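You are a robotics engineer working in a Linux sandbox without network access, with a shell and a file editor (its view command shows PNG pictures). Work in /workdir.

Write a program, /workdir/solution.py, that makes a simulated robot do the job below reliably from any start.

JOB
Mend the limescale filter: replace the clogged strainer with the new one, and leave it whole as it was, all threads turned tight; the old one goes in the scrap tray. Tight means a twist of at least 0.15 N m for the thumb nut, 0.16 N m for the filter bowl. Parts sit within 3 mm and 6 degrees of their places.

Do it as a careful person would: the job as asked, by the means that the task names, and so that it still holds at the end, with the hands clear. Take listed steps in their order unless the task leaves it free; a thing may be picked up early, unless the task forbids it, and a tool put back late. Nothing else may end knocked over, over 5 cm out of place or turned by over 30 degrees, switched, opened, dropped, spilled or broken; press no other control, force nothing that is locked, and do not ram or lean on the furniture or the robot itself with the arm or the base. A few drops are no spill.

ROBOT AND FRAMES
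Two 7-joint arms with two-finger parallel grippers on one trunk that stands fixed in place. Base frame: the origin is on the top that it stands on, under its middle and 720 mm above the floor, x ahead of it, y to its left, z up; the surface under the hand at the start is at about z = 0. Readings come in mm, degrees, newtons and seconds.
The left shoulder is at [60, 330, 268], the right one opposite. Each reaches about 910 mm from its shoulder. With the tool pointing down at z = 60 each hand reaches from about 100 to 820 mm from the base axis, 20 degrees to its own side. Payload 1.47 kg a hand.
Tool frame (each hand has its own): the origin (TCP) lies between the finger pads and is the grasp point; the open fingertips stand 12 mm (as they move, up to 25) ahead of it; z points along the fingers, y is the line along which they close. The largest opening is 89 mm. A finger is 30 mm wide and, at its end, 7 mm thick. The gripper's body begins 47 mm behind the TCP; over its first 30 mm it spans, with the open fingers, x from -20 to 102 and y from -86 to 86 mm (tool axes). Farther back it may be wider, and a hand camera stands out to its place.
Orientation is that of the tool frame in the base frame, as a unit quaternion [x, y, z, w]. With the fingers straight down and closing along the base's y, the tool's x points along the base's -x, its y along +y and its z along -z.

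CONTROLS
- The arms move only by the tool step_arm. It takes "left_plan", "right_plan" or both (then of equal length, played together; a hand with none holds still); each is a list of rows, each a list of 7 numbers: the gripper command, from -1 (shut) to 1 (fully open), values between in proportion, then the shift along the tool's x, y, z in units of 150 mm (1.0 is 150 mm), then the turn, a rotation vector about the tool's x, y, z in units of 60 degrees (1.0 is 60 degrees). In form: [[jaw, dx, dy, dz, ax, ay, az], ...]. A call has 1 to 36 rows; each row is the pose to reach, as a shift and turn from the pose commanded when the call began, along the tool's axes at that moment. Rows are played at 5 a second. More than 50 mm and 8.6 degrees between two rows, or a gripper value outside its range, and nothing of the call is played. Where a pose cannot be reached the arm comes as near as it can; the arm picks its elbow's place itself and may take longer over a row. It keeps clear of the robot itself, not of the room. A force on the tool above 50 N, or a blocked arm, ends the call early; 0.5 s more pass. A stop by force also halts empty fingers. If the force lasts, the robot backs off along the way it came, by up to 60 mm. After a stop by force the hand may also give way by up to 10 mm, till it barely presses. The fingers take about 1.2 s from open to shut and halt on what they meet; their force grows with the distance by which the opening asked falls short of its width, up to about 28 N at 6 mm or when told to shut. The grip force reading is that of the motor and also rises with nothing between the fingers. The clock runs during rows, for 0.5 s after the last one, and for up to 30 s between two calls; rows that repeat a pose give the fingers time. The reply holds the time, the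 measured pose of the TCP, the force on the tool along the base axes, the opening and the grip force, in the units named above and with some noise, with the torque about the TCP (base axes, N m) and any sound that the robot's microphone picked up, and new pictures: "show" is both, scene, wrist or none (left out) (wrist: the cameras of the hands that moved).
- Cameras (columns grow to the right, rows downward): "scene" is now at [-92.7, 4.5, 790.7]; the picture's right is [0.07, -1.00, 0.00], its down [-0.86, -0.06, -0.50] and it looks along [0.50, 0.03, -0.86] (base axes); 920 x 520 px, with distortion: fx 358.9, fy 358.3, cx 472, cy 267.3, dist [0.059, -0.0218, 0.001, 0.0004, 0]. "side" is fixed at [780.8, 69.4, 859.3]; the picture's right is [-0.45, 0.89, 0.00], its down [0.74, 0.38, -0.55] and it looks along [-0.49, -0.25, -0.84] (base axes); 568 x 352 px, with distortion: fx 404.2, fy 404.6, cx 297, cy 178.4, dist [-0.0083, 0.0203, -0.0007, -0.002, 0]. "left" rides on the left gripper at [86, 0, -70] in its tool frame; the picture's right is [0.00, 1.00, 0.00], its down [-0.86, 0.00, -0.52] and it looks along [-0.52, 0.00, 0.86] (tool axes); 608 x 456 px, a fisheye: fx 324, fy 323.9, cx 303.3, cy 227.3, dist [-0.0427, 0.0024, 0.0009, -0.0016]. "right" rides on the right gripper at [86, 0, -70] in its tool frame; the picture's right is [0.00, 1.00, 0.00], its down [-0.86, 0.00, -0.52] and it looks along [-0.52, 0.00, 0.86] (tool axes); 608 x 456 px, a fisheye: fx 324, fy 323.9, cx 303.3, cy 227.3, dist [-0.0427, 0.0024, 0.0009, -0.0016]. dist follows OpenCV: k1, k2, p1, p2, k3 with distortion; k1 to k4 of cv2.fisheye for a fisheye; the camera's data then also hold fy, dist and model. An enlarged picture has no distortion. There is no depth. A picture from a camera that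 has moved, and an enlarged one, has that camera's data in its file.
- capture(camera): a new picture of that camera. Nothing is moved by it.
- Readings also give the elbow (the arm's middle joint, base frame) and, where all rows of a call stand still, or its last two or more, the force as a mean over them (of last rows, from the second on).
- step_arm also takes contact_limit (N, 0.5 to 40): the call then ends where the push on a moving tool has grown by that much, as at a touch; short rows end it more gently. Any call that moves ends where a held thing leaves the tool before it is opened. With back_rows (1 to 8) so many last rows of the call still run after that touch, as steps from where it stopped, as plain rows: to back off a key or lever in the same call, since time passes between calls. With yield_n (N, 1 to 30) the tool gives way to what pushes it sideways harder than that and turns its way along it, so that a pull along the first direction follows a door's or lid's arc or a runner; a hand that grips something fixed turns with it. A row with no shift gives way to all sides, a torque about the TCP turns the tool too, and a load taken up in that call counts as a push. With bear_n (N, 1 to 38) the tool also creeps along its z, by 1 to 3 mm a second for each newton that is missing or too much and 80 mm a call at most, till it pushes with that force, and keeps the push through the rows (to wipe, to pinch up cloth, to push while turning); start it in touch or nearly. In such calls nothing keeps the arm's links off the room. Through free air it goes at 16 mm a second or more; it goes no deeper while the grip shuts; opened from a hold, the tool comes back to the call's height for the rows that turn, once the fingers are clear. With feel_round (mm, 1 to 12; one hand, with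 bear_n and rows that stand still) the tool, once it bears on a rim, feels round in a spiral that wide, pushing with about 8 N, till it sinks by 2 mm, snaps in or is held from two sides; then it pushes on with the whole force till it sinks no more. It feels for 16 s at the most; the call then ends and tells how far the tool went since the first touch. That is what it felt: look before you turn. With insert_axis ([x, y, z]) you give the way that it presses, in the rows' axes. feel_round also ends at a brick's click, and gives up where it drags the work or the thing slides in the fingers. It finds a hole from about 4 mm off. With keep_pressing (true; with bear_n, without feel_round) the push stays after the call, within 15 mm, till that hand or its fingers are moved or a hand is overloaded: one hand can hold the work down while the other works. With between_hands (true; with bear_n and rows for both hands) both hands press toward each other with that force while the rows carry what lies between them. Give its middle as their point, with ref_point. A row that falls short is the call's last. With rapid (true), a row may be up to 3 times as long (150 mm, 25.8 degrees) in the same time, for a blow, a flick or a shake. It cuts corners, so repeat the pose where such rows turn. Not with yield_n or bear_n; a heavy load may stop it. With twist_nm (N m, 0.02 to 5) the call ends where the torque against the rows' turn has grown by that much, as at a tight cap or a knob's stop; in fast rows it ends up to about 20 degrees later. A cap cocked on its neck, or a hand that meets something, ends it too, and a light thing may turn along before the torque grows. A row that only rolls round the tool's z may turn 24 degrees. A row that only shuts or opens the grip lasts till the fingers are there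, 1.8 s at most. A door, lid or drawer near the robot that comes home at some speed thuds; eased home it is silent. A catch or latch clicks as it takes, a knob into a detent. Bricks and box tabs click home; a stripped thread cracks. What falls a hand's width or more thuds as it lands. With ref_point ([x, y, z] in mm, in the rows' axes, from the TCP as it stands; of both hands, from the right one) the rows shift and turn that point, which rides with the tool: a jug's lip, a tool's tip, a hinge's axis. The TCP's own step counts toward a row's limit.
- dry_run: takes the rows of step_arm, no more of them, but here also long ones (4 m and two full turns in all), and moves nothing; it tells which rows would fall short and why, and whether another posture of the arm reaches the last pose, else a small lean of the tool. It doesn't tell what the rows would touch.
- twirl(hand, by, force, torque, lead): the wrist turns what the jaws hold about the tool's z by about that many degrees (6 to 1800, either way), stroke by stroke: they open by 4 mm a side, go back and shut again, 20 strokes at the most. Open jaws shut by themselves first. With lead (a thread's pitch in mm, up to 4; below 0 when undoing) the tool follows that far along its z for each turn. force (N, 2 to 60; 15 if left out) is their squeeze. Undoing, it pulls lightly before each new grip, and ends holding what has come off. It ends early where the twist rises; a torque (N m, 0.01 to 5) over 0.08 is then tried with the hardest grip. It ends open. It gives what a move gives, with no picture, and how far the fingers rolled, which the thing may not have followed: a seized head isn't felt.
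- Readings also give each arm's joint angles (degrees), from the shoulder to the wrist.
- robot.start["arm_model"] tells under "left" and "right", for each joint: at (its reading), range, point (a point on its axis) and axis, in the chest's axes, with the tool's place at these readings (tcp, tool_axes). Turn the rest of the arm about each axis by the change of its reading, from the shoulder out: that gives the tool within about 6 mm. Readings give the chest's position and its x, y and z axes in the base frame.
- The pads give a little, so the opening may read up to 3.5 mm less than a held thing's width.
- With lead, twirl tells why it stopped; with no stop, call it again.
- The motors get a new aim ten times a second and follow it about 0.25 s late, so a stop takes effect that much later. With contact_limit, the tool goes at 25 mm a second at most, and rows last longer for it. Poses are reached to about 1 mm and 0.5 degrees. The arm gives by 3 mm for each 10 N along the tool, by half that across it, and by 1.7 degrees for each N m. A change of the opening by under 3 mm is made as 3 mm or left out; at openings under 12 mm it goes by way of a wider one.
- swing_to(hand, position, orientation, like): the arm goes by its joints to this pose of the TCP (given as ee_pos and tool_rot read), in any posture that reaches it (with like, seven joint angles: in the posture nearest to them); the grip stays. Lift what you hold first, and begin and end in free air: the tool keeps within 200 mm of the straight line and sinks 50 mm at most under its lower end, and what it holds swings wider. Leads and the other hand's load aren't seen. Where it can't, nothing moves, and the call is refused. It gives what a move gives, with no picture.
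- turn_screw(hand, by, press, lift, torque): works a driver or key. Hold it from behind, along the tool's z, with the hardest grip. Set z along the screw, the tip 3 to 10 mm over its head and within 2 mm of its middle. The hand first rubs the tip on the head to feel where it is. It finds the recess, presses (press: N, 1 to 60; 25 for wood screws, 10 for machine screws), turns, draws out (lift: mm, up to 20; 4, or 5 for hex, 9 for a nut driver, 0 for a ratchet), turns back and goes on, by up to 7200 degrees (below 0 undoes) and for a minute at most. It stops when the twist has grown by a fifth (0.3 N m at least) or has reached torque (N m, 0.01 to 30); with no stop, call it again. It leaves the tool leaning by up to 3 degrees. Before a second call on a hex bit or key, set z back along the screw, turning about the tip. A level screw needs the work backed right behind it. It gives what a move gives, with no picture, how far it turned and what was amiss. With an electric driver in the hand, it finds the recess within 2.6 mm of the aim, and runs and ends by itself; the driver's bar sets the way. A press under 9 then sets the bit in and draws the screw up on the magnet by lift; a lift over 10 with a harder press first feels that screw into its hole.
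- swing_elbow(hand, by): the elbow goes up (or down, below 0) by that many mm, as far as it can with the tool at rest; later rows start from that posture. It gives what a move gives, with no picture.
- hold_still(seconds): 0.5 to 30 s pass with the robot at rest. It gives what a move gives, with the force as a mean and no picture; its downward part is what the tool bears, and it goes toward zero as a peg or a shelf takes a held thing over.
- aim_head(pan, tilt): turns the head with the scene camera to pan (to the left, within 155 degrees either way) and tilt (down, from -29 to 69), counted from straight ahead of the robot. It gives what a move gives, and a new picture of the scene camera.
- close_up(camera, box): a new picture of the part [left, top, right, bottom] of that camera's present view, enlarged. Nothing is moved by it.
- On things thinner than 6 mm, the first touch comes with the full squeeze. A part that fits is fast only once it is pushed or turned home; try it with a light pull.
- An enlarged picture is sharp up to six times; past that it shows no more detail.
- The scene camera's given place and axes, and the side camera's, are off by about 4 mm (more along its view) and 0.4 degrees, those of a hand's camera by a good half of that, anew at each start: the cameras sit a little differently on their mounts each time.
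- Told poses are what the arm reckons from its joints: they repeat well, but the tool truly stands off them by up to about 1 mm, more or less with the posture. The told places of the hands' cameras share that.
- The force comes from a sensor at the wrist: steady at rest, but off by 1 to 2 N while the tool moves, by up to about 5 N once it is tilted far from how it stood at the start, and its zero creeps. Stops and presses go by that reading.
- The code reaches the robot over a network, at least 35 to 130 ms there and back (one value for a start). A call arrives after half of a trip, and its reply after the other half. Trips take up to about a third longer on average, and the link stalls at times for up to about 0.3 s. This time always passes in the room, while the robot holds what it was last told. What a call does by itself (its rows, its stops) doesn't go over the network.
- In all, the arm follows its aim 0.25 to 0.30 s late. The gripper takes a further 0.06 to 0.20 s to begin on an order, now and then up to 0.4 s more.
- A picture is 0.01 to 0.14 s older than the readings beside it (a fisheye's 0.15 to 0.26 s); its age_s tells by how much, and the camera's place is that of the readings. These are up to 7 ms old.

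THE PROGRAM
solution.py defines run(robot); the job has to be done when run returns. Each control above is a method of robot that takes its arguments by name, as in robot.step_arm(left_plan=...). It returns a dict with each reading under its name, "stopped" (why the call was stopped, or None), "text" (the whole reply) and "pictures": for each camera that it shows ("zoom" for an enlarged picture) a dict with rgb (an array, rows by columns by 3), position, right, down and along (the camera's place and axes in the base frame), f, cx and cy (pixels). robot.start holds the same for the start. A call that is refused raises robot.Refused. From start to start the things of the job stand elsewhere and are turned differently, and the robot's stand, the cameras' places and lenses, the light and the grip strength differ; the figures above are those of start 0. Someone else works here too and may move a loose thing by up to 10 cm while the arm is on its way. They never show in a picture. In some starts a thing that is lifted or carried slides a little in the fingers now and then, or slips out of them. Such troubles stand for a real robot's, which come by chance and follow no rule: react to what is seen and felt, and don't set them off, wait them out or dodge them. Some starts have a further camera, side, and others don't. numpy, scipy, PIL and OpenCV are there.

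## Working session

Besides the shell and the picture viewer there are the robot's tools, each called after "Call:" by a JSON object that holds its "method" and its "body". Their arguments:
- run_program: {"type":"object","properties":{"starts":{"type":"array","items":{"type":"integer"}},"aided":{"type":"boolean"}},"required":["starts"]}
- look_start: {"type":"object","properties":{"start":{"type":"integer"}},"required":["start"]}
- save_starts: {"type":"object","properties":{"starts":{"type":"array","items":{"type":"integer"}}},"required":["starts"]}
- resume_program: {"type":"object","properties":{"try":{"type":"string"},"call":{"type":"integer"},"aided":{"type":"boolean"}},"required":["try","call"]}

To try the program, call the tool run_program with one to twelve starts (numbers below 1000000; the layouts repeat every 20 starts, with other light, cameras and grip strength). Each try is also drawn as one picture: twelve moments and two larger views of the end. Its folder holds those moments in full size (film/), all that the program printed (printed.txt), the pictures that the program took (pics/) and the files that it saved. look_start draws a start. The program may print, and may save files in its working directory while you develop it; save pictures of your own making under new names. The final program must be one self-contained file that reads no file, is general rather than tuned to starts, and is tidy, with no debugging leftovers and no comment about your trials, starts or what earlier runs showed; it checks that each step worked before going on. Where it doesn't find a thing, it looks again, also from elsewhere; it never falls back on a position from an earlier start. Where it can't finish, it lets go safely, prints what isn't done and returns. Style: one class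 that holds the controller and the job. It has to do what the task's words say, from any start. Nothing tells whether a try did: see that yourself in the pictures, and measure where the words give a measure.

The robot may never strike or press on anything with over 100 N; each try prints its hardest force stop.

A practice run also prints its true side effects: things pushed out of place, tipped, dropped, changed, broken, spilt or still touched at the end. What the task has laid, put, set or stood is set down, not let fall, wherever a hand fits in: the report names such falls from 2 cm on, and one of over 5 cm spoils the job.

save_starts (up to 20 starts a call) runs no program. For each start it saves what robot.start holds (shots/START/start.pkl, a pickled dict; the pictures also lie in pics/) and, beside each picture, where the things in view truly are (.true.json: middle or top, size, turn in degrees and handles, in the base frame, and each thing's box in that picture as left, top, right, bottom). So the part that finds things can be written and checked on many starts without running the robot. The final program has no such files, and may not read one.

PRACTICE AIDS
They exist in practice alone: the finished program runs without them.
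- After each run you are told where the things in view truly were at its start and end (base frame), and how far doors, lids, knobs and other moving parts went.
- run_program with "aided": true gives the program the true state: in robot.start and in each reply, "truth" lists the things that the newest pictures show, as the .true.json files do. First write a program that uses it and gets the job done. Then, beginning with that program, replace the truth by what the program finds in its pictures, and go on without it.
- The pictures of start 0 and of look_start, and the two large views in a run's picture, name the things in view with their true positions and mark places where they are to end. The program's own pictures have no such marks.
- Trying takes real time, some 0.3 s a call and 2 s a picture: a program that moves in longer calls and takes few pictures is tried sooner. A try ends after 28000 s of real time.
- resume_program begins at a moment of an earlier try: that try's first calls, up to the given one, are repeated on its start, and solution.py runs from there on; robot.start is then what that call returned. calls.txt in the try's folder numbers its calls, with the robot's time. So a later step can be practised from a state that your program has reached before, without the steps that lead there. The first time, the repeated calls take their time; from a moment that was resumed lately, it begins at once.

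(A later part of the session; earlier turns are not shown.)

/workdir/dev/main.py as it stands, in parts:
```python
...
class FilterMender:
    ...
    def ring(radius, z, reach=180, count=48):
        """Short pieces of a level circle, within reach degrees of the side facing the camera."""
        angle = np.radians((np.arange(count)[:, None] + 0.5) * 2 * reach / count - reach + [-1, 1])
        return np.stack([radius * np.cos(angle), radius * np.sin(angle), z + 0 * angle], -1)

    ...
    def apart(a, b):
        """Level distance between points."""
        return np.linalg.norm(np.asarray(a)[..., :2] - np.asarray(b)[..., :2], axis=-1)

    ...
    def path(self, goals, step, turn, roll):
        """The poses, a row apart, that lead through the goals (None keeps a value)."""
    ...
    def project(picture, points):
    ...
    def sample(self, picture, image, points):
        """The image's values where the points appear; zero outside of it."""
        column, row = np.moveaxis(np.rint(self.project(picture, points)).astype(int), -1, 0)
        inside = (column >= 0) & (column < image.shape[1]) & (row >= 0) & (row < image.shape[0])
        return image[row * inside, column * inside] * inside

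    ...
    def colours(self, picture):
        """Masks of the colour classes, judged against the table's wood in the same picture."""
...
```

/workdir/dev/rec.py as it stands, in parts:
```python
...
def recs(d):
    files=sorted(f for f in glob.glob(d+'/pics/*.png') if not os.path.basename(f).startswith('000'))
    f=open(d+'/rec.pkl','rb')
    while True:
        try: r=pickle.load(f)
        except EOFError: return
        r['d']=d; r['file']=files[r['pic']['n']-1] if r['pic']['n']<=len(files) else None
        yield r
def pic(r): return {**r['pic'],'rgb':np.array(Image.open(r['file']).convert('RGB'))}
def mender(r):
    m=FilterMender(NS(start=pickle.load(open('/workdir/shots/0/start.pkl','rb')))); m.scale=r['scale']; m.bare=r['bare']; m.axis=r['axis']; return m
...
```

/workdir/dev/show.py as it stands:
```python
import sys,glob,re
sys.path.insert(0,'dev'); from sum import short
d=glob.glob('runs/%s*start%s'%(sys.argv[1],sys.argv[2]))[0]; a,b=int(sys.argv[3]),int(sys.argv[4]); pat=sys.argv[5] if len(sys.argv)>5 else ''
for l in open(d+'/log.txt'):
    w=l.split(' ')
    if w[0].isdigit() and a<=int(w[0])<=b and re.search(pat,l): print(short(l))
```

```bash
cd /workdir && tail -qn1 runs/031*/printed.txt | cut -c1-150; python dev/sum.py 031 | grep -vE 'slipped out|SLIDE' | cut -c1-135
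```

```text
Stopped: the fingers met something beside the softener cartridge. Not done: fit the softener cartridge; fit the thumb nut; fit the filter bowl.
Stopped: the fingers met something beside the spacer disc. Not done: fit the spacer disc; fit the carbon cartridge; fit the softener cartridge; fit th
The filter is mended.
Stopped: the place for the softener cartridge is out of reach. Not done: fit the softener cartridge; fit the thumb nut; fit the filter bowl.
Stopped: the softener cartridge is not in sight. Not done: fit the softener cartridge; fit the thumb nut; fit the filter bowl.
Stopped: the place for the carbon cartridge is out of reach. Not done: fit the carbon cartridge; fit the softener cartridge; fit the thumb nut; fit th
== runs/031_start102
   25 CAL right [0.3,1.1,0.2,0.1,0.1,-0.] 100.02 [358.3,-97.3,0.] | calibrate t16
   140 MOVED thumb nut [333.,-225.,10.,171.,0.] [334.,-223.,6.,171.,0.] | lay_aside thumb 
   234 MOVED new strainer [357.,-99.,51.,-72.,1.] [357.,-99.,45.,-72.,0.] | refit new strain
   267 MOVED spacer disc [357.,-99.,62.,-83.,4.] [357.,-99.,60.,-82.,0.] | refit spacer dis
   281 TROUBLE DROP carbon cartridge [364.9,-299.1,190.,20.8,0.] | refit carbon car
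   282 MOVED carbon cartridge [363.,-299.,41.,-119.,0.] [376.,-286.,21.,-35.,90.] | refit carbon car
   345 MOVED softener cartridge [298.,19.,11.,-55.,0.] [337.,77.,11.,-49.,0.] | refit softener c
   361 TROUBLE RuntimeError('the softener cartridge sits askew in the fingers') | refit softener c
   362 TROUBLE DROP softener cartridge [358.5,-96.6,190.,23.,0.] | refit softener c
   363 MOVED softener cartridge [359.,-98.,167.,-67.,23.] [425.,-8.,11.,16.,180.] | refit softener c
   383 TROUBLE DROP softener cartridge [358.7,-97.,190.,37.9,0.] | refit softener c
   384 MOVED softener cartridge [425.,-8.,45.,16.,180.] [398.,-160.,23.,37.,56.] | refit softener c
   400 TROUBLE RuntimeError('something is in the way of the hand') | refit softener c
   417 TROUBLE RuntimeError('the fingers met something beside the softener cartridge') | refit softener c
   466 TROUBLE RuntimeError('the fingers met something beside the softener cartridge') | refit softener c
  
   END  t720 head [357. -98. -42.] z [45.0, 60.0, 75.0, 23.0, 6.0, 58.0] yaw nut/bowl [-147, 131] old [-1.  0. 11.]
== runs/031_start106
   25 CAL right [0.8,3.1,-1.,0.2,0.,-0.] 100.01 [233.3,133.5,0.] | calibrate t17
   159 TROUBLE DROP softener cartridge [267.9,94.7,190.,129.5,0.2] | lay_aside soften
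   160 MOVED softener cartridge [233.,134.,140.,-94.,0.] [286.,82.,16.,-130.,15.] | lay_aside soften
   177 TROUBLE DROP softener cartridge [292.3,78.5,158.7,-44.,-12.] | lay_aside soften
   178 MOVED softener cartridge [287.,83.,46.,-131.,12.] [327.,76.,11.,109.,0.] | lay_aside soften
   212 TROUBLE DROP carbon cartridge [407.1,-118.2,190.,-59.3,0.2] | lay_aside carbon
   213 MOVED carbon cartridge [233.,134.,141.,-97.,0.] [390.,-146.,11.,-101.,0.] | lay_aside carbon
   317 MOVED new strainer [233.,134.,51.,-93.,0.] [233.,134.,45.,-95.,0.] | refit new strain
   331 TROUBLE DROP spacer disc [311.1,144.8,190.,62.4,0.] | refit spacer dis
   332 MOVED spacer disc [350.,150.,34.,-1.,0.] [297.,141.,8.,3.,12.] | refit spacer dis
   349 MOVED spacer disc [297.,141.,8.,3.,12.] [298.,132.,8.,3.,12.] | refit spacer dis
   349 TROUBLE RuntimeError('the fingers missed the spacer disc') | refit spacer dis
   360 MOVED spacer disc [298.,132.,8.,3.,12.] [307.,149.,8.,23.,10.] | refit spacer dis
   360 TROUBLE RuntimeError('stopped in row 1 (right hand): the held thing left the tool; the commanded pose is now the measured one') 
   375 MOVED spacer disc [307.,149.,8.,23.,10.] [308.,150.,4.,24.,0.] | refit spacer dis
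   375 TROUBLE RuntimeError('the fingers missed the spacer disc') | refit spacer dis
   376 MOVED spacer disc [308.,150.,4.,24.,0.] [311.,147.,4.,24.,0.] | refit spacer dis
   383 TROUBLE RuntimeError('the fingers met something beside the spacer disc') | refit spacer dis
   390 TROUBLE RuntimeError('the fingers met something beside the spacer disc') | refit spacer dis
  
   END  t625 head [233. 134. -97.] z [45.0, 4.0, 11.0, 11.0, 6.0, 58.0] yaw nut/bowl [175, 106] old [-1.  2. 11.]
== runs/031_start110
   24 CAL right [-1.9,0.9,-2.9,-0.,-0.,-0.] 99.21 [294.8,-76.1,0.] | calibrate t12
   132 TROUBLE DROP thumb nut [388.8,-105.5,190.,184.9,0.] | lay_aside thumb 
   133 MOVED thumb nut [295.,-76.,137.,178.,0.] [393.,-107.,6.,175.,0.] | lay_aside thumb 
   201 TROUBLE DROP spacer disc [354.9,-220.7,190.,-84.2,0.1] | lay_aside spacer
   202 MOVED spacer disc [295.,-77.,134.,-68.,0.] [372.,-248.,4.,-11.,180.] | lay_aside spacer
   288 MOVED new strainer [176.,53.,16.,-47.,0.] [295.,-75.,45.,-73.,0.] | refit spacer dis
   288 MOVED clogged strainer [295.,-76.,45.,-68.,0.] [491.,-268.,16.,-106.,0.] | refit spacer dis
   291 TROUBLE DROP spacer disc [398.3,-125.5,190.,50.2,0.] | refit spacer dis
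   292 MOVED spacer disc [606.,-224.,34.,-15.,180.] [396.,-109.,4.,63.,0.] | refit spacer dis
   332 TROUBLE DROP carbon cartridge [465.7,-150.3,92.5,-51.1,0.] | refit carbon car
   333 MOVED carbon cartridge [466.,-150.,41.,-91.,0.] [455.,-153.,11.,-102.,0.] | refit carbon car
   373 TROUBLE DROP carbon cartridge [422.7,-137.9,190.,133.7,0.] | refit carbon car
   374 MOVED carbon cartridge [455.,-154.,41.,-102.,0.] [443.,-83.,11.,-112.,0.] | refit carbon car
   thumb nut:0.30,0.33 filter bowl:0.27,0.28
   END  t834 head [295. -76. -68.] z [45.0, 60.0, 75.0, 97.0, 114.0, 84.0] yaw nut/bowl [-157, 108] old [ 3. -1. 11.]
== runs/031_start113
   25 CAL right [-3.3,1.8,2.9,0.1,-0.1,-0.] 98.71 [216.4,143.3,0.] | calibrate t16
   184 TROUBLE DROP spacer disc [424.2,-95.3,190.,152.6,0.1] | lay_aside spacer
   185 MOVED spacer disc [215.,143.,134.,-99.,0.] [426.,-107.,4.,-134.,0.] | lay_aside spacer
   202 TROUBLE DROP spacer disc [426.4,-108.4,89.2,1.2,0.] | lay_aside spacer
   203 MOVED spacer disc [425.,-108.,34.,-134.,0.] [428.,-110.,4.,-132.,0.] | lay_aside spacer
   215 TROUBLE RuntimeError('something is in the way of the hand') | lay_aside spacer
   226 TROUBLE RuntimeError('something is in the way of the hand') | lay_aside spacer
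   237 TROUBLE RuntimeError('something is in the way of the hand') | lay_aside spacer
   293 TROUBLE RuntimeError('the new strainer sits askew in the fingers') | refit new strain
   322 MOVED new strainer [216.,144.,49.,-72.,0.] [216.,144.,45.,-74.,0.] | refit new strain
   376 TROUBLE DROP softener cartridge [216.8,142.9,190.,-33.3,0.] | refit softener c
   377 MOVED softener cartridge [274.,21.,41.,-113.,0.] [184.,-105.,21.,50.,90.] | refit softener c
   378 MOVED softener cartridge [184.,-105.,21.,50.,90.] [73.,-238.,21.,-130.,90.] | refit softener c
   379 MOVED softener cartridge [73.,-238.,21.,-130.,90.] [66.,-243.,21.,-128.,90.] | refit softener c
   394 TROUBLE RuntimeError('the place for the softener cartridge is out of reach') | refit softener c
   408 TROUBLE RuntimeError('the place for the softener cartridge is out of reach') | refit softener c
   422 TROUBLE RuntimeError('the place for the softener cartridge is out of reach') | refit softener c
   436 TROUBLE RuntimeError('the place for the softener cartridge is out of reach') | refit softener c
   450 TROUBLE RuntimeError('the place for the softener cartridge is out of reach') | refit softener c
   SHORT refit softener:393,394,407,408,421,422,435,436,449,450
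   END  t686 head [ 215.  144. -100.] z [45.0, 60.0, 75.0, 21.0, 6.0, 58.0] yaw nut/bowl [-146, 87] old [ 1. -2. 11.]
== runs/031_start115
   24 CAL right [0.5,2.9,2.8,-0.,0.,-0.] 99.31 [417.2,-70.8,0.] | calibrate t12
   183 TROUBLE DROP spacer disc [445.7,-166.1,190.,42.7,0.1] | lay_aside spacer
   184 MOVED spacer disc [418.,-70.,133.,-74.,0.] [488.,-142.,4.,162.,0.] | lay_aside spacer
   197 TROUBLE RuntimeError('the fingers met something beside the spacer disc') | lay_aside spacer
   204 TROUBLE RuntimeError('the fingers met something beside the spacer disc') | lay_aside spacer
   211 MOVED limescale filter leaflet [617.,-13.,133.,-94.,0.] [620.,-13.,133.,-93.,0.] | lay_aside spacer
   211 TROUBLE RuntimeError('the fingers met something beside the spacer disc') | lay_aside spacer
   218 TROUBLE RuntimeError('the fingers met something beside the spacer disc') | lay_aside spacer
   266 TROUBLE DROP new strainer [417.2,-70.5,190.,171.,0.] | refit new strain
   267 MOVED new strainer [377.,204.,46.,-88.,0.] [505.,31.,11.,145.,0.] | refit new strain
   267 MOVED thumb nut [450.,55.,6.,149.,0.] [449.,61.,6.,146.,0.] | refit new strain
   285 MOVED softener cartridge [309.,-145.,11.,-73.,0.] [310.,-145.,41.,-73.,0.] | refit new strain
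   288 MOVED softener cartridge [310.,-145.,41.,-73.,0.] [418.,-71.,164.,-73.,0.] | refit new strain
   291 MOVED softener cartridge [418.,-71.,164.,-73.,0.] [415.,-71.,139.,-73.,0.] | refit new strain
   292 MOVED softener cartridge [415.,-71.,139.,-73.,0.] [417.,-71.,49.,-73.,0.] | refit new strain
   293 MOVED softener cartridge [417.,-71.,49.,-73.,0.] [417.,-71.,45.,-68.,0.] | refit new strain
   307 TROUBLE DROP spacer disc [283.4,145.1,190.,184.8,0.] | refit spacer dis
   308 MOVED spacer disc [283.,145.,34.,-157.,0.] [297.,179.,4.,121.,180.] | refit spacer dis
   336 TROUBLE RuntimeError('the fingers met something beside the spacer disc') | refit spacer dis
   350 TROUBLE RuntimeError('the spacer disc sits askew in the fingers') | refit spacer dis
   434 TROUBLE RuntimeError('the softener cartridge is not in sight') | refit softener c
   458 TROUBLE RuntimeError('something is in the way of the hand') | refit softener c
   482 TROUBLE RuntimeError('the softener cartridge is not in sight') | refit softener c
   507 TROUBLE RuntimeError('the softener cartridge is not in sight') | refit softener c
   532 TROUBLE RuntimeError('the softener cartridge is not in sight') | refit softener c
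   556 TROUBLE RuntimeError('the softener cartridge is not in sight') | refit softener c
  
   END  t907 head [417. -71. -74.] z [11.0, 60.0, 75.0, 45.0, 6.0, 58.0] yaw nut/bowl [-140, 128] old [-1.  0. 11.]
== runs/031_start117
   24 CAL right [1.3,2.3,0.6,0.3,0.,-0.] 100.46 [405.6,-50.1,0.] | calibrate t11
   60 TROUBLE DROP filter bowl [405.6,-50.1,264.,189.,0.] | lay_aside filter
   61 MOVED filter bowl [405.,-50.,189.,23.,0.] [406.,-50.,90.,22.,0.] | lay_aside filter
   133 MOVED filter head [406.,-50.,60.,-97.,0.] [406.,-51.,60.,-94.,0.] | lay_aside thumb 
   158 TROUBLE DROP thumb nut [464.,65.6,190.,149.3,0.4] | lay_aside thumb 
   159 MOVED thumb nut [406.,-51.,136.,144.,0.] [458.,83.,6.,-155.,180.] | lay_aside thumb 
   210 TROUBLE DROP carbon cartridge [452.8,98.1,190.,152.,0.] | lay_aside carbon
   297 TROUBLE DROP new strainer [362.4,140.5,190.,41.5,0.] | refit new strain
   431 TROUBLE RuntimeError('the carbon cartridge is not in sight') | refit carbon car
   503 TROUBLE RuntimeError('the carbon cartridge is not in sight') | refit carbon car
   577 TROUBLE RuntimeError('the carbon cartridge is not in sight') | refit carbon car
   589 TROUBLE RuntimeError('stopped in row 14 (right hand): the force on the tool passed its limit at 90 N (the readings are from afte
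   635 TROUBLE RuntimeError('the place for the carbon cartridge is out of reach') | refit carbon car
   683 TROUBLE RuntimeError('the place for the carbon cartridge is out of reach') | refit carbon car
   SHORT refit carbon c:634,635,682,683
   END  t1168 head [406. -51. -94.] z [16.0, 60.0, 75.0, 97.0, 6.0, 58.0] yaw nut/bowl [-72, 28] old [ 46. 176.  40.]
```

```bash
cd /workdir; python dev/show.py 031 117 209 232 | grep -vE 'REJECT|find_in_filter' | cut -c1-140; echo ...; python dev/show.py 031 117 296 320 | grep -vE 'REJECT|find_in_filter' | cut -c1-140; echo ...; python dev/show.py 031 117 578 592 | grep -vE 'REJECT|find_in_filter|FIT spot_lying.*match 0.[0-4]' | cut -c1-150; echo; python dev/show.py 031 115 275 284 | grep -vE 'REJECT|find_in_filter' | cut -c1-140
```

```text
209 FIT sight_held carbon cartridge match 0.83 [405.5,-50.5,151.5] tilt [-0.,-0.1] err [-0.5,0.5,65.5]
209 FIT sight_held carbon cartridge match 0.85 [405.6,-50.5,151.3] tilt [0.,0.] err [-0.4,0.5,65.3]
210 TROUBLE DROP carbon cartridge [452.8,98.1,190.,152.,0.]
211 M travel<set_down t315 [463.9,135.7,170.4,154.2,-0.] F [0.5,0.5,-0.6] Mz 0.01 g 52.5  heard: thud
211 TROUBLE RuntimeError('the carbon cartridge slipped out of the fingers')
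212 M set_jaws<release t316 [464.2,135.5,170.9,154.1,0.] F [0.3,0.5,-0.3] Mz 0.00 g 55.5
213 M recover t317 [464.4,134.5,189.1,154.1,-0.] F [0.7,0.1,-0.7] Mz 0.01 g 55.5
213 STEP lay_aside carbon cartridge t317
217 LOC spot_standing<search black 0.96 [454.8,113.6,0.] 0.66 [554.8,-94.4,0.]
218 FIT fit_loose carbon cartridge match 0.44 [456.4,114.3,21.4] tilt [-0.,0.] err [50.4,165.3,-64.6]
218 FIT fit_loose carbon cartridge match 0.46 [454.3,112.6,25.3] tilt [1.8,-1.1] err [48.3,163.6,-60.7]
219 FIT fit_loose carbon cartridge match 0.16 [543.5,-71.9,21.] tilt [0.,0.] err [137.5,-20.9,-65.]
219 FIT fit_loose carbon cartridge match 0.27 [568.4,-112.7,27.1] tilt [-17.,-25.] err [162.4,-61.7,-58.9]
220 FIT fit_loose carbon cartridge match 0.17 [432.,-6.4,23.6] tilt [-0.,-0.] err [26.,44.6,-62.4]
220 FIT fit_loose carbon cartridge match 0.19 [414.5,-13.7,25.5] tilt [25.,-18.1] err [8.5,37.3,-60.5]
220 LOC spot_lying<search black 1.00 [444.8,111.6,0.] 0.78 [370.8,3.6,0.]
221 FIT spot_lying<search filter head match 0.28 [448.9,107.5,26.9] tilt [5.,-3.7] err [42.9,158.5,26.9]
221 FIT spot_lying<search filter head match 0.47 [454.4,113.2,13.3] tilt [10.,-9.2] err [48.4,164.2,13.3]
221 FIT spot_lying<search filter head match 0.44 [453.9,111.3,15.3] tilt [-12.7,-9.9] err [47.9,162.3,15.3]
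221 FIT spot_lying<search filter head match 0.34 [451.5,107.2,23.7] tilt [15.8,-4.8] err [45.5,158.2,23.7]
221 FIT spot_lying<search filter head match 0.31 [446.,107.,29.] tilt [9.2,-8.1] err [40.,158.,29.]
221 FIT spot_lying<search filter head match 0.31 [451.7,104.4,28.4] tilt [6.,2.8] err [45.7,155.4,28.4]
221 FIT spot_lying<search filter head match 0.31 [454.3,111.8,19.2] tilt [5.4,4.1] err [48.3,162.8,19.2]
221 FIT spot_lying<search filter head match 0.44 [453.7,112.5,14.4] tilt [9.4,9.4] err [47.7,163.5,14.4]
221 FIT spot_lying<search filter head match 0.44 [454.1,111.1,15.4] tilt [-12.2,10.] err [48.1,162.1,15.4]
221 FIT spot_lying<search filter head match 0.34 [452.3,107.7,21.8] tilt [16.7,9.] err [46.3,158.7,21.8]
221 FIT spot_lying<search filter head match 0.28 [451.2,109.9,21.4] tilt [9.6,9.3] err [45.2,160.9,21.4]
221 FIT spot_lying<search filter head match 0.34 [450.9,108.3,23.6] tilt [-15.2,-9.4] err [44.9,159.3,23.6]
222 FIT spot_lying<search filter head match 0.53 [369.6,-6.,25.1] tilt [-4.1,6.3] err [-36.4,45.,25.1]
222 FIT spot_lying<search filter head match 0.34 [382.2,-2.4,29.5] tilt [-9.1,-9.3] err [-23.8,48.6,29.5]
222 FIT spot_lying<search filter head match 0.44 [380.7,3.5,18.1] tilt [16.6,-2.3] err [-25.3,54.5,18.1]
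222 FIT spot_lying<search filter head match 0.59 [380.3,3.3,30.8] tilt [-4.7,3.1] err [-25.7,54.3,30.8]
222 FIT spot_lying<search filter head match 0.38 [378.4,-12.4,14.5] tilt [-17.1,-3.2] err [-27.6,38.6,14.5]
222 FIT spot_lying<search filter head match 0.34 [370.7,-7.2,26.9] tilt [18.,-8.9] err [-35.3,43.8,26.9]
222 FIT spot_lying<search filter head match 0.53 [369.4,-6.,25.5] tilt [-3.9,-5.6] err [-36.6,45.,25.5]
222 FIT spot_lying<search filter head match 0.31 [382.8,-3.6,15.] tilt [-16.6,9.1] err [-23.2,47.4,15.]
222 FIT spot_lying<search filter head match 0.38 [378.7,-2.5,30.8] tilt [17.2,4.7] err [-27.3,48.5,30.8]
222 FIT spot_lying<search filter head match 0.53 [373.1,3.8,28.9] tilt [-4.7,-2.8] err [-32.9,54.8,28.9]
222 FIT spot_lying<search filter head match 0.34 [378.4,-12.2,14.8] tilt [-16.7,7.4] err [-27.6,38.8,14.8]
222 FIT spot_lying<search filter head match 0.31 [365.6,-5.9,24.7] tilt [18.,-2.2] err [-40.4,45.1,24.7]
224 M travel<stand_up t333 [383.9,26.2,170.,85.,-23.8] F [0.8,0.4,-0.1] Mz -0.04 g 55.5
225 M travel<stand_up t338 [384.2,25.7,88.,85.,-23.8] F [0.9,0.1,0.] Mz -0.05 g 55.5
226 FIT stand_up carbon cartridge match 0.29 [394.6,9.4,21.6] tilt [-0.9,-5.2] err [-11.4,60.4,-64.4]
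227 M travel<outlooks t343 [405.,-50.1,269.8,-30.9,-0.1] F [0.3,0.,0.] Mz 0.00 g 55.5
228 LOC spot_standing<search black 1.00 [458.8,113.6,0.] 0.70 [378.8,-92.4,0.]
229 FIT fit_loose carbon cartridge match 0.80 [457.2,114.8,21.9] tilt [0.,0.] err [51.2,165.8,-64.1]
231 M travel<hover t348 [456.9,115.1,169.8,183.4,0.] F [0.5,0.,-0.2] Mz 0.01 g 55.5
232 M travel<hover t353 [457.3,114.7,79.5,183.3,0.] F [0.5,0.2,0.3] Mz 0.01 g 55.5
...
296 FIT sight_held new strainer match 0.89 [353.8,178.9,57.9] tilt [0.,-0.1] err [-0.2,0.9,30.9]
296 FIT sight_held new strainer match 0.89 [353.8,178.9,57.9] tilt [-0.,-0.] err [-0.2,0.9,30.9]
297 TROUBLE DROP new strainer [362.4,140.5,190.,41.5,0.]
298 M travel<lower_onto_filter t462 [405.5,-50.7,189.7,24.3,0.1] F [0.3,0.2,0.1] Mz 0.00 g 52.5  heard: thud
298 TROUBLE RuntimeError('the new strainer slipped out of the fingers')
299 M set_jaws<release t464 [405.5,-50.6,189.7,24.3,0.1] F [0.3,0.3,0.2] Mz 0.00 g 55.5
300 M recover t465 [406.7,-50.4,189.5,23.8,0.1] F [0.2,0.3,0.2] Mz 0.00 g 55.5
300 STEP refit new strainer t465
307 LOC spot_standing<search white 0.67 [461.9,-164.1,0.] 0.32 [551.9,-140.1,0.]
308 FIT fit_loose new strainer match 0.76 [461.5,-164.8,21.] tilt [-0.,0.] err [107.5,-342.8,-6.]
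310 M travel<hover t475 [462.,-165.3,170.3,67.4,0.1] F [0.8,0.2,-0.1] Mz 0.01 g 55.5
311 M travel<hover t480 [461.5,-164.7,84.4,67.3,0.1] F [0.5,-0.1,-0.3] Mz 0.00 g 55.5
312 FIT fit_loose new strainer match 0.98 [460.6,-164.2,22.] tilt [0.,0.] err [106.6,-342.2,-5.]
314 M grasp<take t483 [460.8,-164.2,35.8,67.3,0.1] F [0.5,0.1,-0.1] Mz 0.00 g 55.5
315 M set_jaws<shut_on t485 [460.5,-164.1,35.6,67.6,-0.] F [0.6,0.4,-0.3] Mz 0.01 g 42.5
316 M lift<take t487 [460.9,-164.,65.3,67.6,-0.] F [0.5,0.4,-0.2] Mz 0.01 g 42.5
317 FIT sight_held new strainer match 0.78 [461.2,-164.2,51.7] tilt [-0.,0.3] err [107.2,-342.2,24.7]
317 FIT sight_held new strainer match 0.77 [461.2,-164.3,51.7] tilt [-0.,0.3] err [107.2,-342.3,24.7]
319 M travel<lower_onto_filter t490 [405.5,-50.2,189.4,83.8,0.1] F [0.7,0.1,-0.3] Mz 0.00 g 42.5
320 FIT sight_axis<lower_onto_filter filter head match 0.69 [405.5,-50.,0.] tilt [0.,0.] err [-0.5,1.,0.]
...
578 M recover t988 [241.3,151.5,340.2,139.3,0.1] F [1.4,0.4,0.5] Mz 0.00 g 56.8
578 STEP refit carbon cartridge t988
585 LOC spot_standing<search black 0.58 [547.4,-94.5,0.] 0.45 [797.4,-446.5,0.]
586 FIT fit_loose carbon cartridge match 0.18 [556.1,-98.8,21.] tilt [0.,0.] err [150.1,-47.8,-65.]
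586 FIT fit_loose carbon cartridge match 0.24 [563.7,-104.9,33.1] tilt [-10.1,-24.6] err [157.7,-53.9,-52.9]
587 FIT fit_loose carbon cartridge match 0.09 [804.4,-462.5,28.7] tilt [0.,0.] err [398.4,-411.5,-57.3]
587 FIT fit_loose carbon cartridge match 0.60 [796.7,-473.5,33.1] tilt [-6.7,-18.7] err [390.7,-422.5,-52.9]
589 M travel<hover t1001 [683.,-346.4,182.5,36.7,21.3] F [0.8,2.9,0.5] Mz -0.11 g 56.8 STOP the force on the tool pass
589 TROUBLE RuntimeError('stopped in row 14 (right hand): the force on the tool passed its limit at 90 N (the readings are from after the stop); the c
590 M recover t1002 [679.2,-346.7,184.9,36.3,20.3] F [-8.6,3.6,-3.9] Mz 0.47 g 56.8  stops so far: 1, the hardest at 90 N
590 STEP refit carbon cartridge t1002

276 LOC spot_standing<search white 0.99 [309.2,-144.9,0.] 0.88 [503.2,29.1,0.]
277 FIT fit_loose new strainer match 0.89 [309.7,-144.3,23.1] tilt [-0.,-0.] err [-195.3,-175.3,1.1]
279 M travel<hover t439 [309.,-144.3,170.1,156.6,0.3] F [-0.1,-0.1,0.5] Mz -0.01 g 55.6
280 M travel<hover t443 [309.2,-144.4,86.7,156.6,0.3] F [0.2,0.1,0.6] Mz -0.01 g 55.6
281 FIT fit_loose new strainer match 0.92 [309.3,-144.5,22.6] tilt [-0.,-0.] err [-195.7,-175.5,0.6]
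283 M grasp<take t447 [308.7,-144.6,36.7,156.6,-0.1] F [0.3,0.,0.7] Mz -0.01 g 55.6
284 M set_jaws<shut_on t449 [308.7,-144.6,36.8,156.6,-0.2] F [0.2,0.,0.8] Mz -0.01 g 41.9
```

View /workdir/runs/031_start117/film.png

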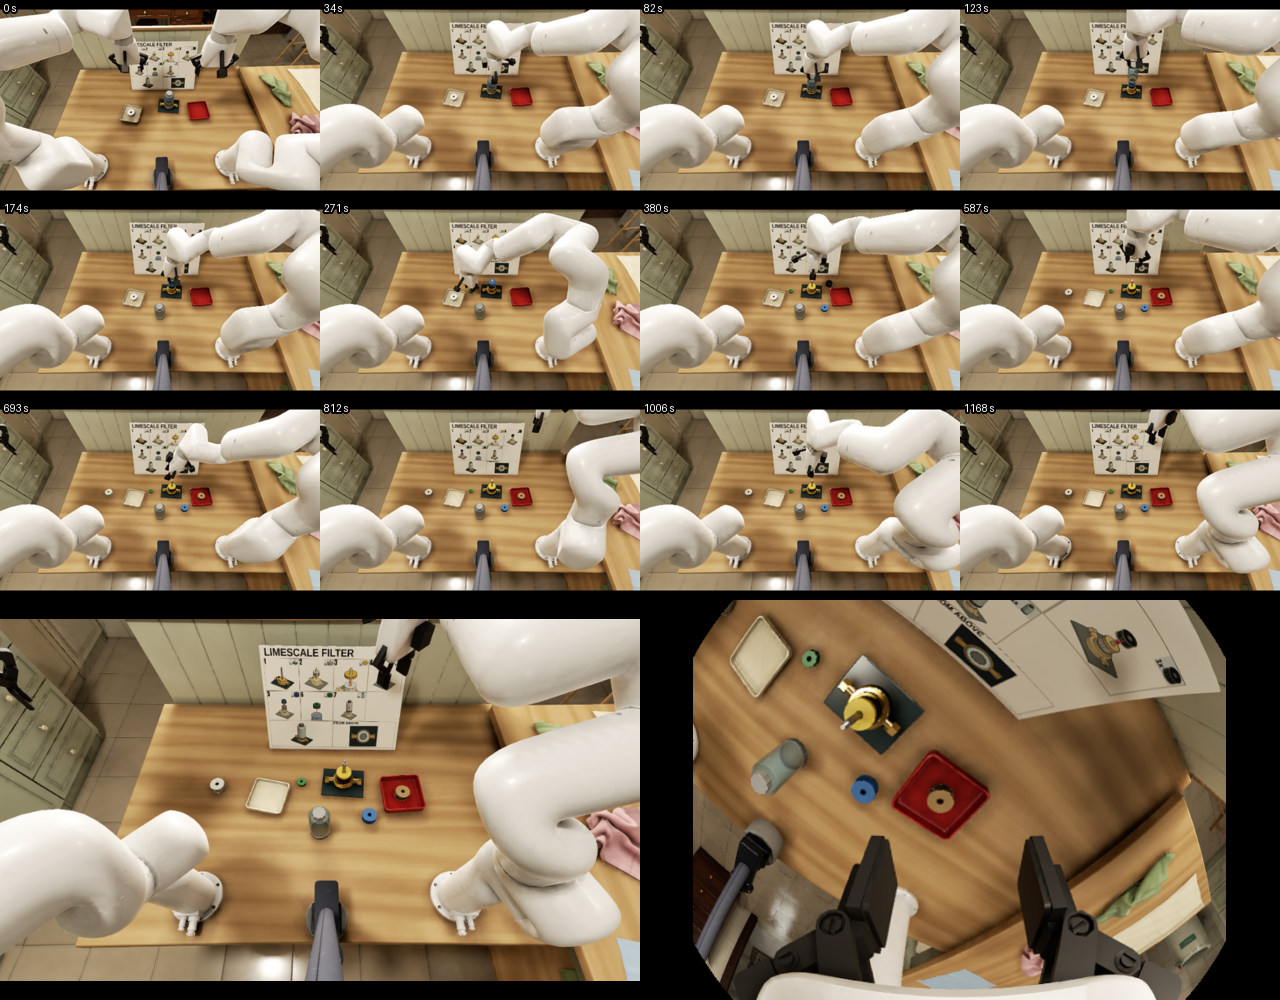

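```bash
cd /workdir && F='REJECT|find_in_filter|spot_lying|match 0.[0-3]|recover'; python dev/show.py 031 113 209 248 | grep -vE "$F" | cut -c1-130; echo; python dev/show.py 031 106 338 390 | grep -vE "$F|LOC|,1[67][0-9]\.[0-9]*," | cut -c1-130; echo; python dev/show.py 031 102 390 467 | grep -vE "$F|LOC|,1[67][0-9]\.[0-9]*," | cut -c1-130
cat > /tmp/c2.py <<'E'
import sys; sys.path.insert(0,'dev')
from rec import *
import collections
D=collections.defaultdict(list); K=['white','black','blue','warm','yellow','green']
for d in sorted(glob.glob('runs/01[6789]*')+glob.glob('runs/031*')):
    for r in recs(d):
        if r['kind']=='locate' and r['call']>24 and r['file']:
            p=pic(r); m=mender(r); c=m.colours(p)
            for part in m.parts[1:]:
                t=r['truth'].get(part.name)
                if not t or t['centre'][2]>17 or 10<t.get('tilt',0)<170: continue
                top=np.array(t['centre'])+[0,0,part.height/2]; u=m.project(p,top)
                if not(40<u[0]<570 and 20<u[1]<240) or (top-p['position'])@p['along']<50: continue
                face=top+m.ring(part.radius*.7,0)[:,0]; wall=top+m.ring(part.radius,-min(9,part.height/2))[:,0]
                wall=wall[m.apart(wall,p['position'])<m.apart(top,p['position'])-10]
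                if len(wall)==0: continue
                D[part.name].append([m.apart(top,p['position'])/p['position'][2]]+[m.sample(p,c[k],x).mean() for x in(face,wall) for k in K])
pickle.dump(dict(D),open('/tmp/col.pkl','wb'))
for n,v in D.items():
    v=np.array(v); print(n,len(v),K); 
    for q in(5,50,95): print('  ',q,np.percentile(v,q,axis=0))
E
python /tmp/c2.py
```

```text
209 LOC spot_standing<search yellow 0.22 [190.5,105.1,0.] 0.19 [226.5,129.1,0.]
214 M travel<stand_up t342 [198.9,108.1,170.7,165.8,-24.2] F [0.3,0.1,0.3] Mz -0.01 g 57.2
215 M travel<stand_up t345 [199.2,108.1,138.4,165.6,-24.1] F [-0.3,-1.2,1.] Mz 0.00 g 56.7 STOP the force on the tool chan
215 TROUBLE RuntimeError('something is in the way of the hand')
216 STEP lay_aside spacer disc t346
220 LOC spot_standing<search yellow 0.13 [200.7,103.1,0.] 0.11 [210.7,157.1,0.]
225 M travel<stand_up t359 [209.5,101.5,169.9,-27.4,-24.1] F [-0.4,0.1,0.5] Mz 0.00 g 57.2
226 M travel<stand_up t362 [210.2,100.6,121.8,-27.5,-24.] F [1.2,-2.3,0.8] Mz -0.09 g 57.2 STOP the force on the tool chan
226 TROUBLE RuntimeError('something is in the way of the hand')
227 STEP lay_aside spacer disc t363
231 LOC spot_standing<search yellow 0.23 [192.4,107.,0.] 0.18 [226.4,131.,0.]
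236 M travel<stand_up t376 [196.2,104.2,170.2,171.3,-24.1] F [0.4,-0.2,0.7] Mz 0.01 g 57.2
237 M travel<stand_up t380 [195.1,104.7,115.4,171.6,-23.9] F [-2.5,0.2,-0.1] Mz 0.09 g 57.2 STOP the force on the tool chan
237 TROUBLE RuntimeError('something is in the way of the hand')
238 STEP lay_aside spacer disc t381
242 LOC spot_standing<search yellow 0.88 [426.9,-110.7,0.] 0.18 [400.9,-94.7,0.]
243 FIT fit_loose spacer disc match 0.80 [426.5,-109.1,9.3] tilt [-0.,0.] err [-1.5,0.9,1.3]
245 M travel<hover t390 [426.7,-109.8,169.8,0.9,-0.3] F [-0.1,0.2,0.5] Mz 0.00 g 57.2
246 M travel<hover t395 [426.4,-109.4,75.5,1.,-0.2] F [-0.2,0.,0.6] Mz 0.01 g 57.2
247 FIT fit_loose spacer disc match 0.89 [428.4,-111.2,8.3] tilt [0.,-0.] err [0.4,-1.2,0.3]

342 FIT fit_loose spacer disc match 0.56 [297.2,142.2,12.1] tilt [-0.,0.] err [0.2,1.2,0.1]
345 M travel<hover t539 [301.5,142.9,81.2,3.6,-12.2] F [-0.2,0.,0.2] Mz -0.01 g 57.1
346 FIT fit_loose spacer disc match 0.58 [301.5,141.7,15.7] tilt [-0.,-0.] err [4.5,0.7,3.7]
348 M grasp<take t543 [306.3,142.1,34.9,3.1,-12.2] F [-0.4,0.2,0.1] Mz 0.00 g 57.1
349 M set_jaws<shut_on t545 [306.3,142.2,35.5,3.1,-12.1] F [0.8,0.8,2.] Mz 0.00 g 0.
349 MOVED spacer disc [297.,141.,8.,3.,12.] [298.,132.,8.,3.,12.]
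349 TROUBLE RuntimeError('the fingers missed the spacer disc')
351 STEP refit spacer disc t548
354 M travel<hover t555 [301.1,141.6,82.,3.,-0.1] F [-0.4,0.1,-0.1] Mz 0.00 g 58.9
355 FIT fit_loose spacer disc match 0.67 [300.4,132.2,16.5] tilt [0.,0.] err [3.4,0.2,4.5]
358 M travel<grasp t563 [300.1,132.6,83.1,-27.4,-0.] F [0.,0.2,0.] Mz -0.02 g 58.9
359 M grasp<take t566 [300.4,132.7,33.,-27.5,-0.] F [-0.1,0.1,-0.2] Mz -0.01 g 58.9
360 M set_jaws<shut_on t568 [302.4,131.8,38.6,-27.7,-0.] F [-0.1,0.4,0.] Mz -0.03 g 0. STOP the held thing left the to
360 MOVED spacer disc [298.,132.,8.,3.,12.] [307.,149.,8.,23.,10.]
360 TROUBLE RuntimeError('stopped in row 1 (right hand): the held thing left the tool; the commanded pose is now the measured one'
362 STEP refit spacer disc t571
368 FIT fit_loose spacer disc match 0.61 [307.3,151.2,11.4] tilt [-0.,-0.] err [-0.7,0.2,-0.6]
371 M travel<hover t590 [312.3,154.2,80.9,32.6,-11.9] F [-0.1,0.,0.4] Mz 0.00 g 58.3
372 FIT fit_loose spacer disc match 0.57 [311.3,153.2,15.5] tilt [-0.,0.] err [3.3,2.2,3.5]
374 M grasp<take t594 [314.6,156.9,34.9,47.3,-12.] F [-0.1,0.4,0.4] Mz 0.02 g 58.3
375 M set_jaws<shut_on t596 [314.6,156.9,34.9,47.3,-12.] F [-0.1,0.2,0.2] Mz 0.00 g 0.
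375 MOVED spacer disc [307.,149.,8.,23.,10.] [308.,150.,4.,24.,0.]
375 TROUBLE RuntimeError('the fingers missed the spacer disc')
376 MOVED spacer disc [308.,150.,4.,24.,0.] [311.,147.,4.,24.,0.]
377 STEP refit spacer disc t599
380 M travel<hover t606 [311.5,153.2,82.4,17.5,-0.3] F [-0.1,0.4,-0.1] Mz 0.00 g 58.
381 FIT fit_loose spacer disc match 0.92 [311.8,146.4,8.6] tilt [-0.,-0.] err [0.8,0.4,0.6]
383 M grasp<take t611 [311.7,146.7,28.6,17.,0.] F [0.2,-0.3,1.] Mz 0.01 g 58. STOP the force on the tool chan
383 TROUBLE RuntimeError('the fingers met something beside the spacer disc')
384 STEP refit spacer disc t614
387 M travel<hover t620 [302.4,143.9,79.1,17.2,24.1] F [0.2,0.3,-0.6] Mz -0.03 g 58.
388 FIT fit_loose spacer disc match 0.97 [311.1,146.4,8.4] tilt [-0.,-0.] err [0.1,0.4,0.4]
390 M grasp<take t623 [302.4,143.4,62.1,17.3,24.] F [0.4,0.3,-0.7] Mz -0.03 g 58. STOP the force on the tool chan
390 TROUBLE RuntimeError('the fingers met something beside the spacer disc')

400 M travel<stand_up t610 [364.6,-126.4,108.5,138.4,-24.] F [1.3,-0.5,-0.3] Mz -0.02 g 56.3 STOP the force on the tool chan
400 TROUBLE RuntimeError('something is in the way of the hand')
401 STEP refit softener cartridge t611
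415 M travel<stand_up t632 [401.7,-174.2,87.4,-46.6,-24.] F [0.,0.1,0.3] Mz 0.00 g 56.3
416 FIT stand_up softener cartridge match 0.51 [403.8,-163.3,28.5] tilt [0.3,9.9] err [6.8,-3.3,-5.5]
417 M grasp<stand_up t636 [411.3,-171.3,53.4,-46.2,-24.] F [0.,-0.7,1.2] Mz 0.01 g 56.8 STOP the force on the tool chan
417 TROUBLE RuntimeError('the fingers met something beside the softener cartridge')
418 STEP refit softener cartridge t638
432 M travel<stand_up t658 [417.4,-183.5,87.2,-54.8,-24.] F [-0.3,0.2,-0.2] Mz -0.01 g 56.3
434 M travel<outlooks t662 [358.5,-97.7,270.2,-31.9,-0.2] F [0.,-0.3,-0.2] Mz 0.00 g 56.3
442 M travel<stand_up t674 [417.9,-183.6,87.7,-55.1,-24.2] F [-0.1,0.,-0.1] Mz -0.01 g 56.3
444 M travel<outlooks t680 [358.3,-97.5,270.3,147.8,-0.] F [0.,-0.3,-0.3] Mz 0.00 g 56.3
450 M travel<outlooks t690 [438.7,-199.2,340.1,39.2,0.2] F [-0.1,-0.2,-0.2] Mz 0.00 g 56.3
456 M travel<outlooks t699 [278.6,5.2,339.,76.9,-0.1] F [-0.6,-0.2,-0.1] Mz -0.01 g 56.3
464 M travel<stand_up t714 [405.,-169.8,86.8,-57.7,-24.] F [-0.1,0.2,0.] Mz 0.01 g 56.3
465 FIT stand_up softener cartridge match 0.50 [404.1,-162.9,28.3] tilt [0.4,9.6] err [7.1,-2.9,-5.7]
466 M grasp<stand_up t718 [409.8,-172.,54.1,-57.7,-24.] F [-0.8,-0.1,1.5] Mz 0.01 g 56.3 STOP the force on the tool chan
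466 TROUBLE RuntimeError('the fingers met something beside the softener cartridge')
467 M withdraw t720 [409.8,-172.2,299.8,-57.6,-23.9] F [-0.2,0.4,-0.5] Mz 0.01 g 56.3
carbon cartridge 29 ['white', 'black', 'blue', 'warm', 'yellow', 'green']
   5 [0.33 0.   1.   0.   0.   0.   0.   0.   0.31 0.   0.06 0.   0.  ]
   50 [0.68 0.   1.   0.   0.   0.   0.   0.   0.93 0.   0.19 0.   0.  ]
   95 [0.93 0.52 1.   0.   0.   0.   0.   0.   1.   0.   1.   0.   0.  ]
spacer disc 22 ['white', 'black', 'blue', 'warm', 'yellow', 'green']
   5 [0.2  0.   0.   0.   1.   0.68 0.   0.   0.   0.   1.   0.2  0.  ]
   50 [0.33 0.   0.   0.   1.   1.   0.   0.   0.   0.   1.   0.84 0.  ]
   95 [0.84 0.   0.   0.   1.   1.   0.   0.   0.   0.   1.   1.   0.  ]
thumb nut 168 ['white', 'black', 'blue', 'warm', 'yellow', 'green']
   5 [0.24 0.   0.   0.   0.   0.   0.98 0.   0.   0.   0.   0.11 0.  ]
   50 [0.52 0.   0.   0.   0.   0.   1.   0.   0.   0.   0.67 0.83 0.25]
   95 [0.69 0.   0.   0.   0.01 0.08 1.   0.   0.   0.   1.   1.   1.  ]
softener cartridge 35 ['white', 'black', 'blue', 'warm', 'yellow', 'green']
   5 [0.21 0.   0.   0.18 0.   0.   0.   0.   0.   0.36 0.   0.   0.  ]
   50 [0.61 0.   0.   1.   0.   0.   0.   0.   0.13 0.93 0.   0.   0.  ]
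   95 [0.9  1.   0.   1.   0.   0.   0.   0.55 1.   1.   0.19 0.   0.  ]
clogged strainer 80 ['white', 'black', 'blue', 'warm', 'yellow', 'green']
   5 [0.34 0.   0.   0.   1.   0.   0.   0.   0.   0.   0.18 0.   0.  ]
   50 [0.54 0.   0.   0.   1.   0.   0.   0.   0.   0.   0.78 0.   0.  ]
   95 [0.78 0.   0.   0.   1.   0.   0.   0.   0.   0.   1.   0.   0.  ]
new strainer 93 ['white', 'black', 'blue', 'warm', 'yellow', 'green']
   5 [0.39 1.   0.   0.   0.   0.   0.   0.13 0.   0.   0.   0.   0.  ]
   50 [0.45 1.   0.   0.   0.   0.   0.   0.69 0.19 0.   0.56 0.   0.  ]
   95 [0.89 1.   0.   0.   0.   0.   0.   1.   0.38 0.   0.94 0.   0.  ]
```

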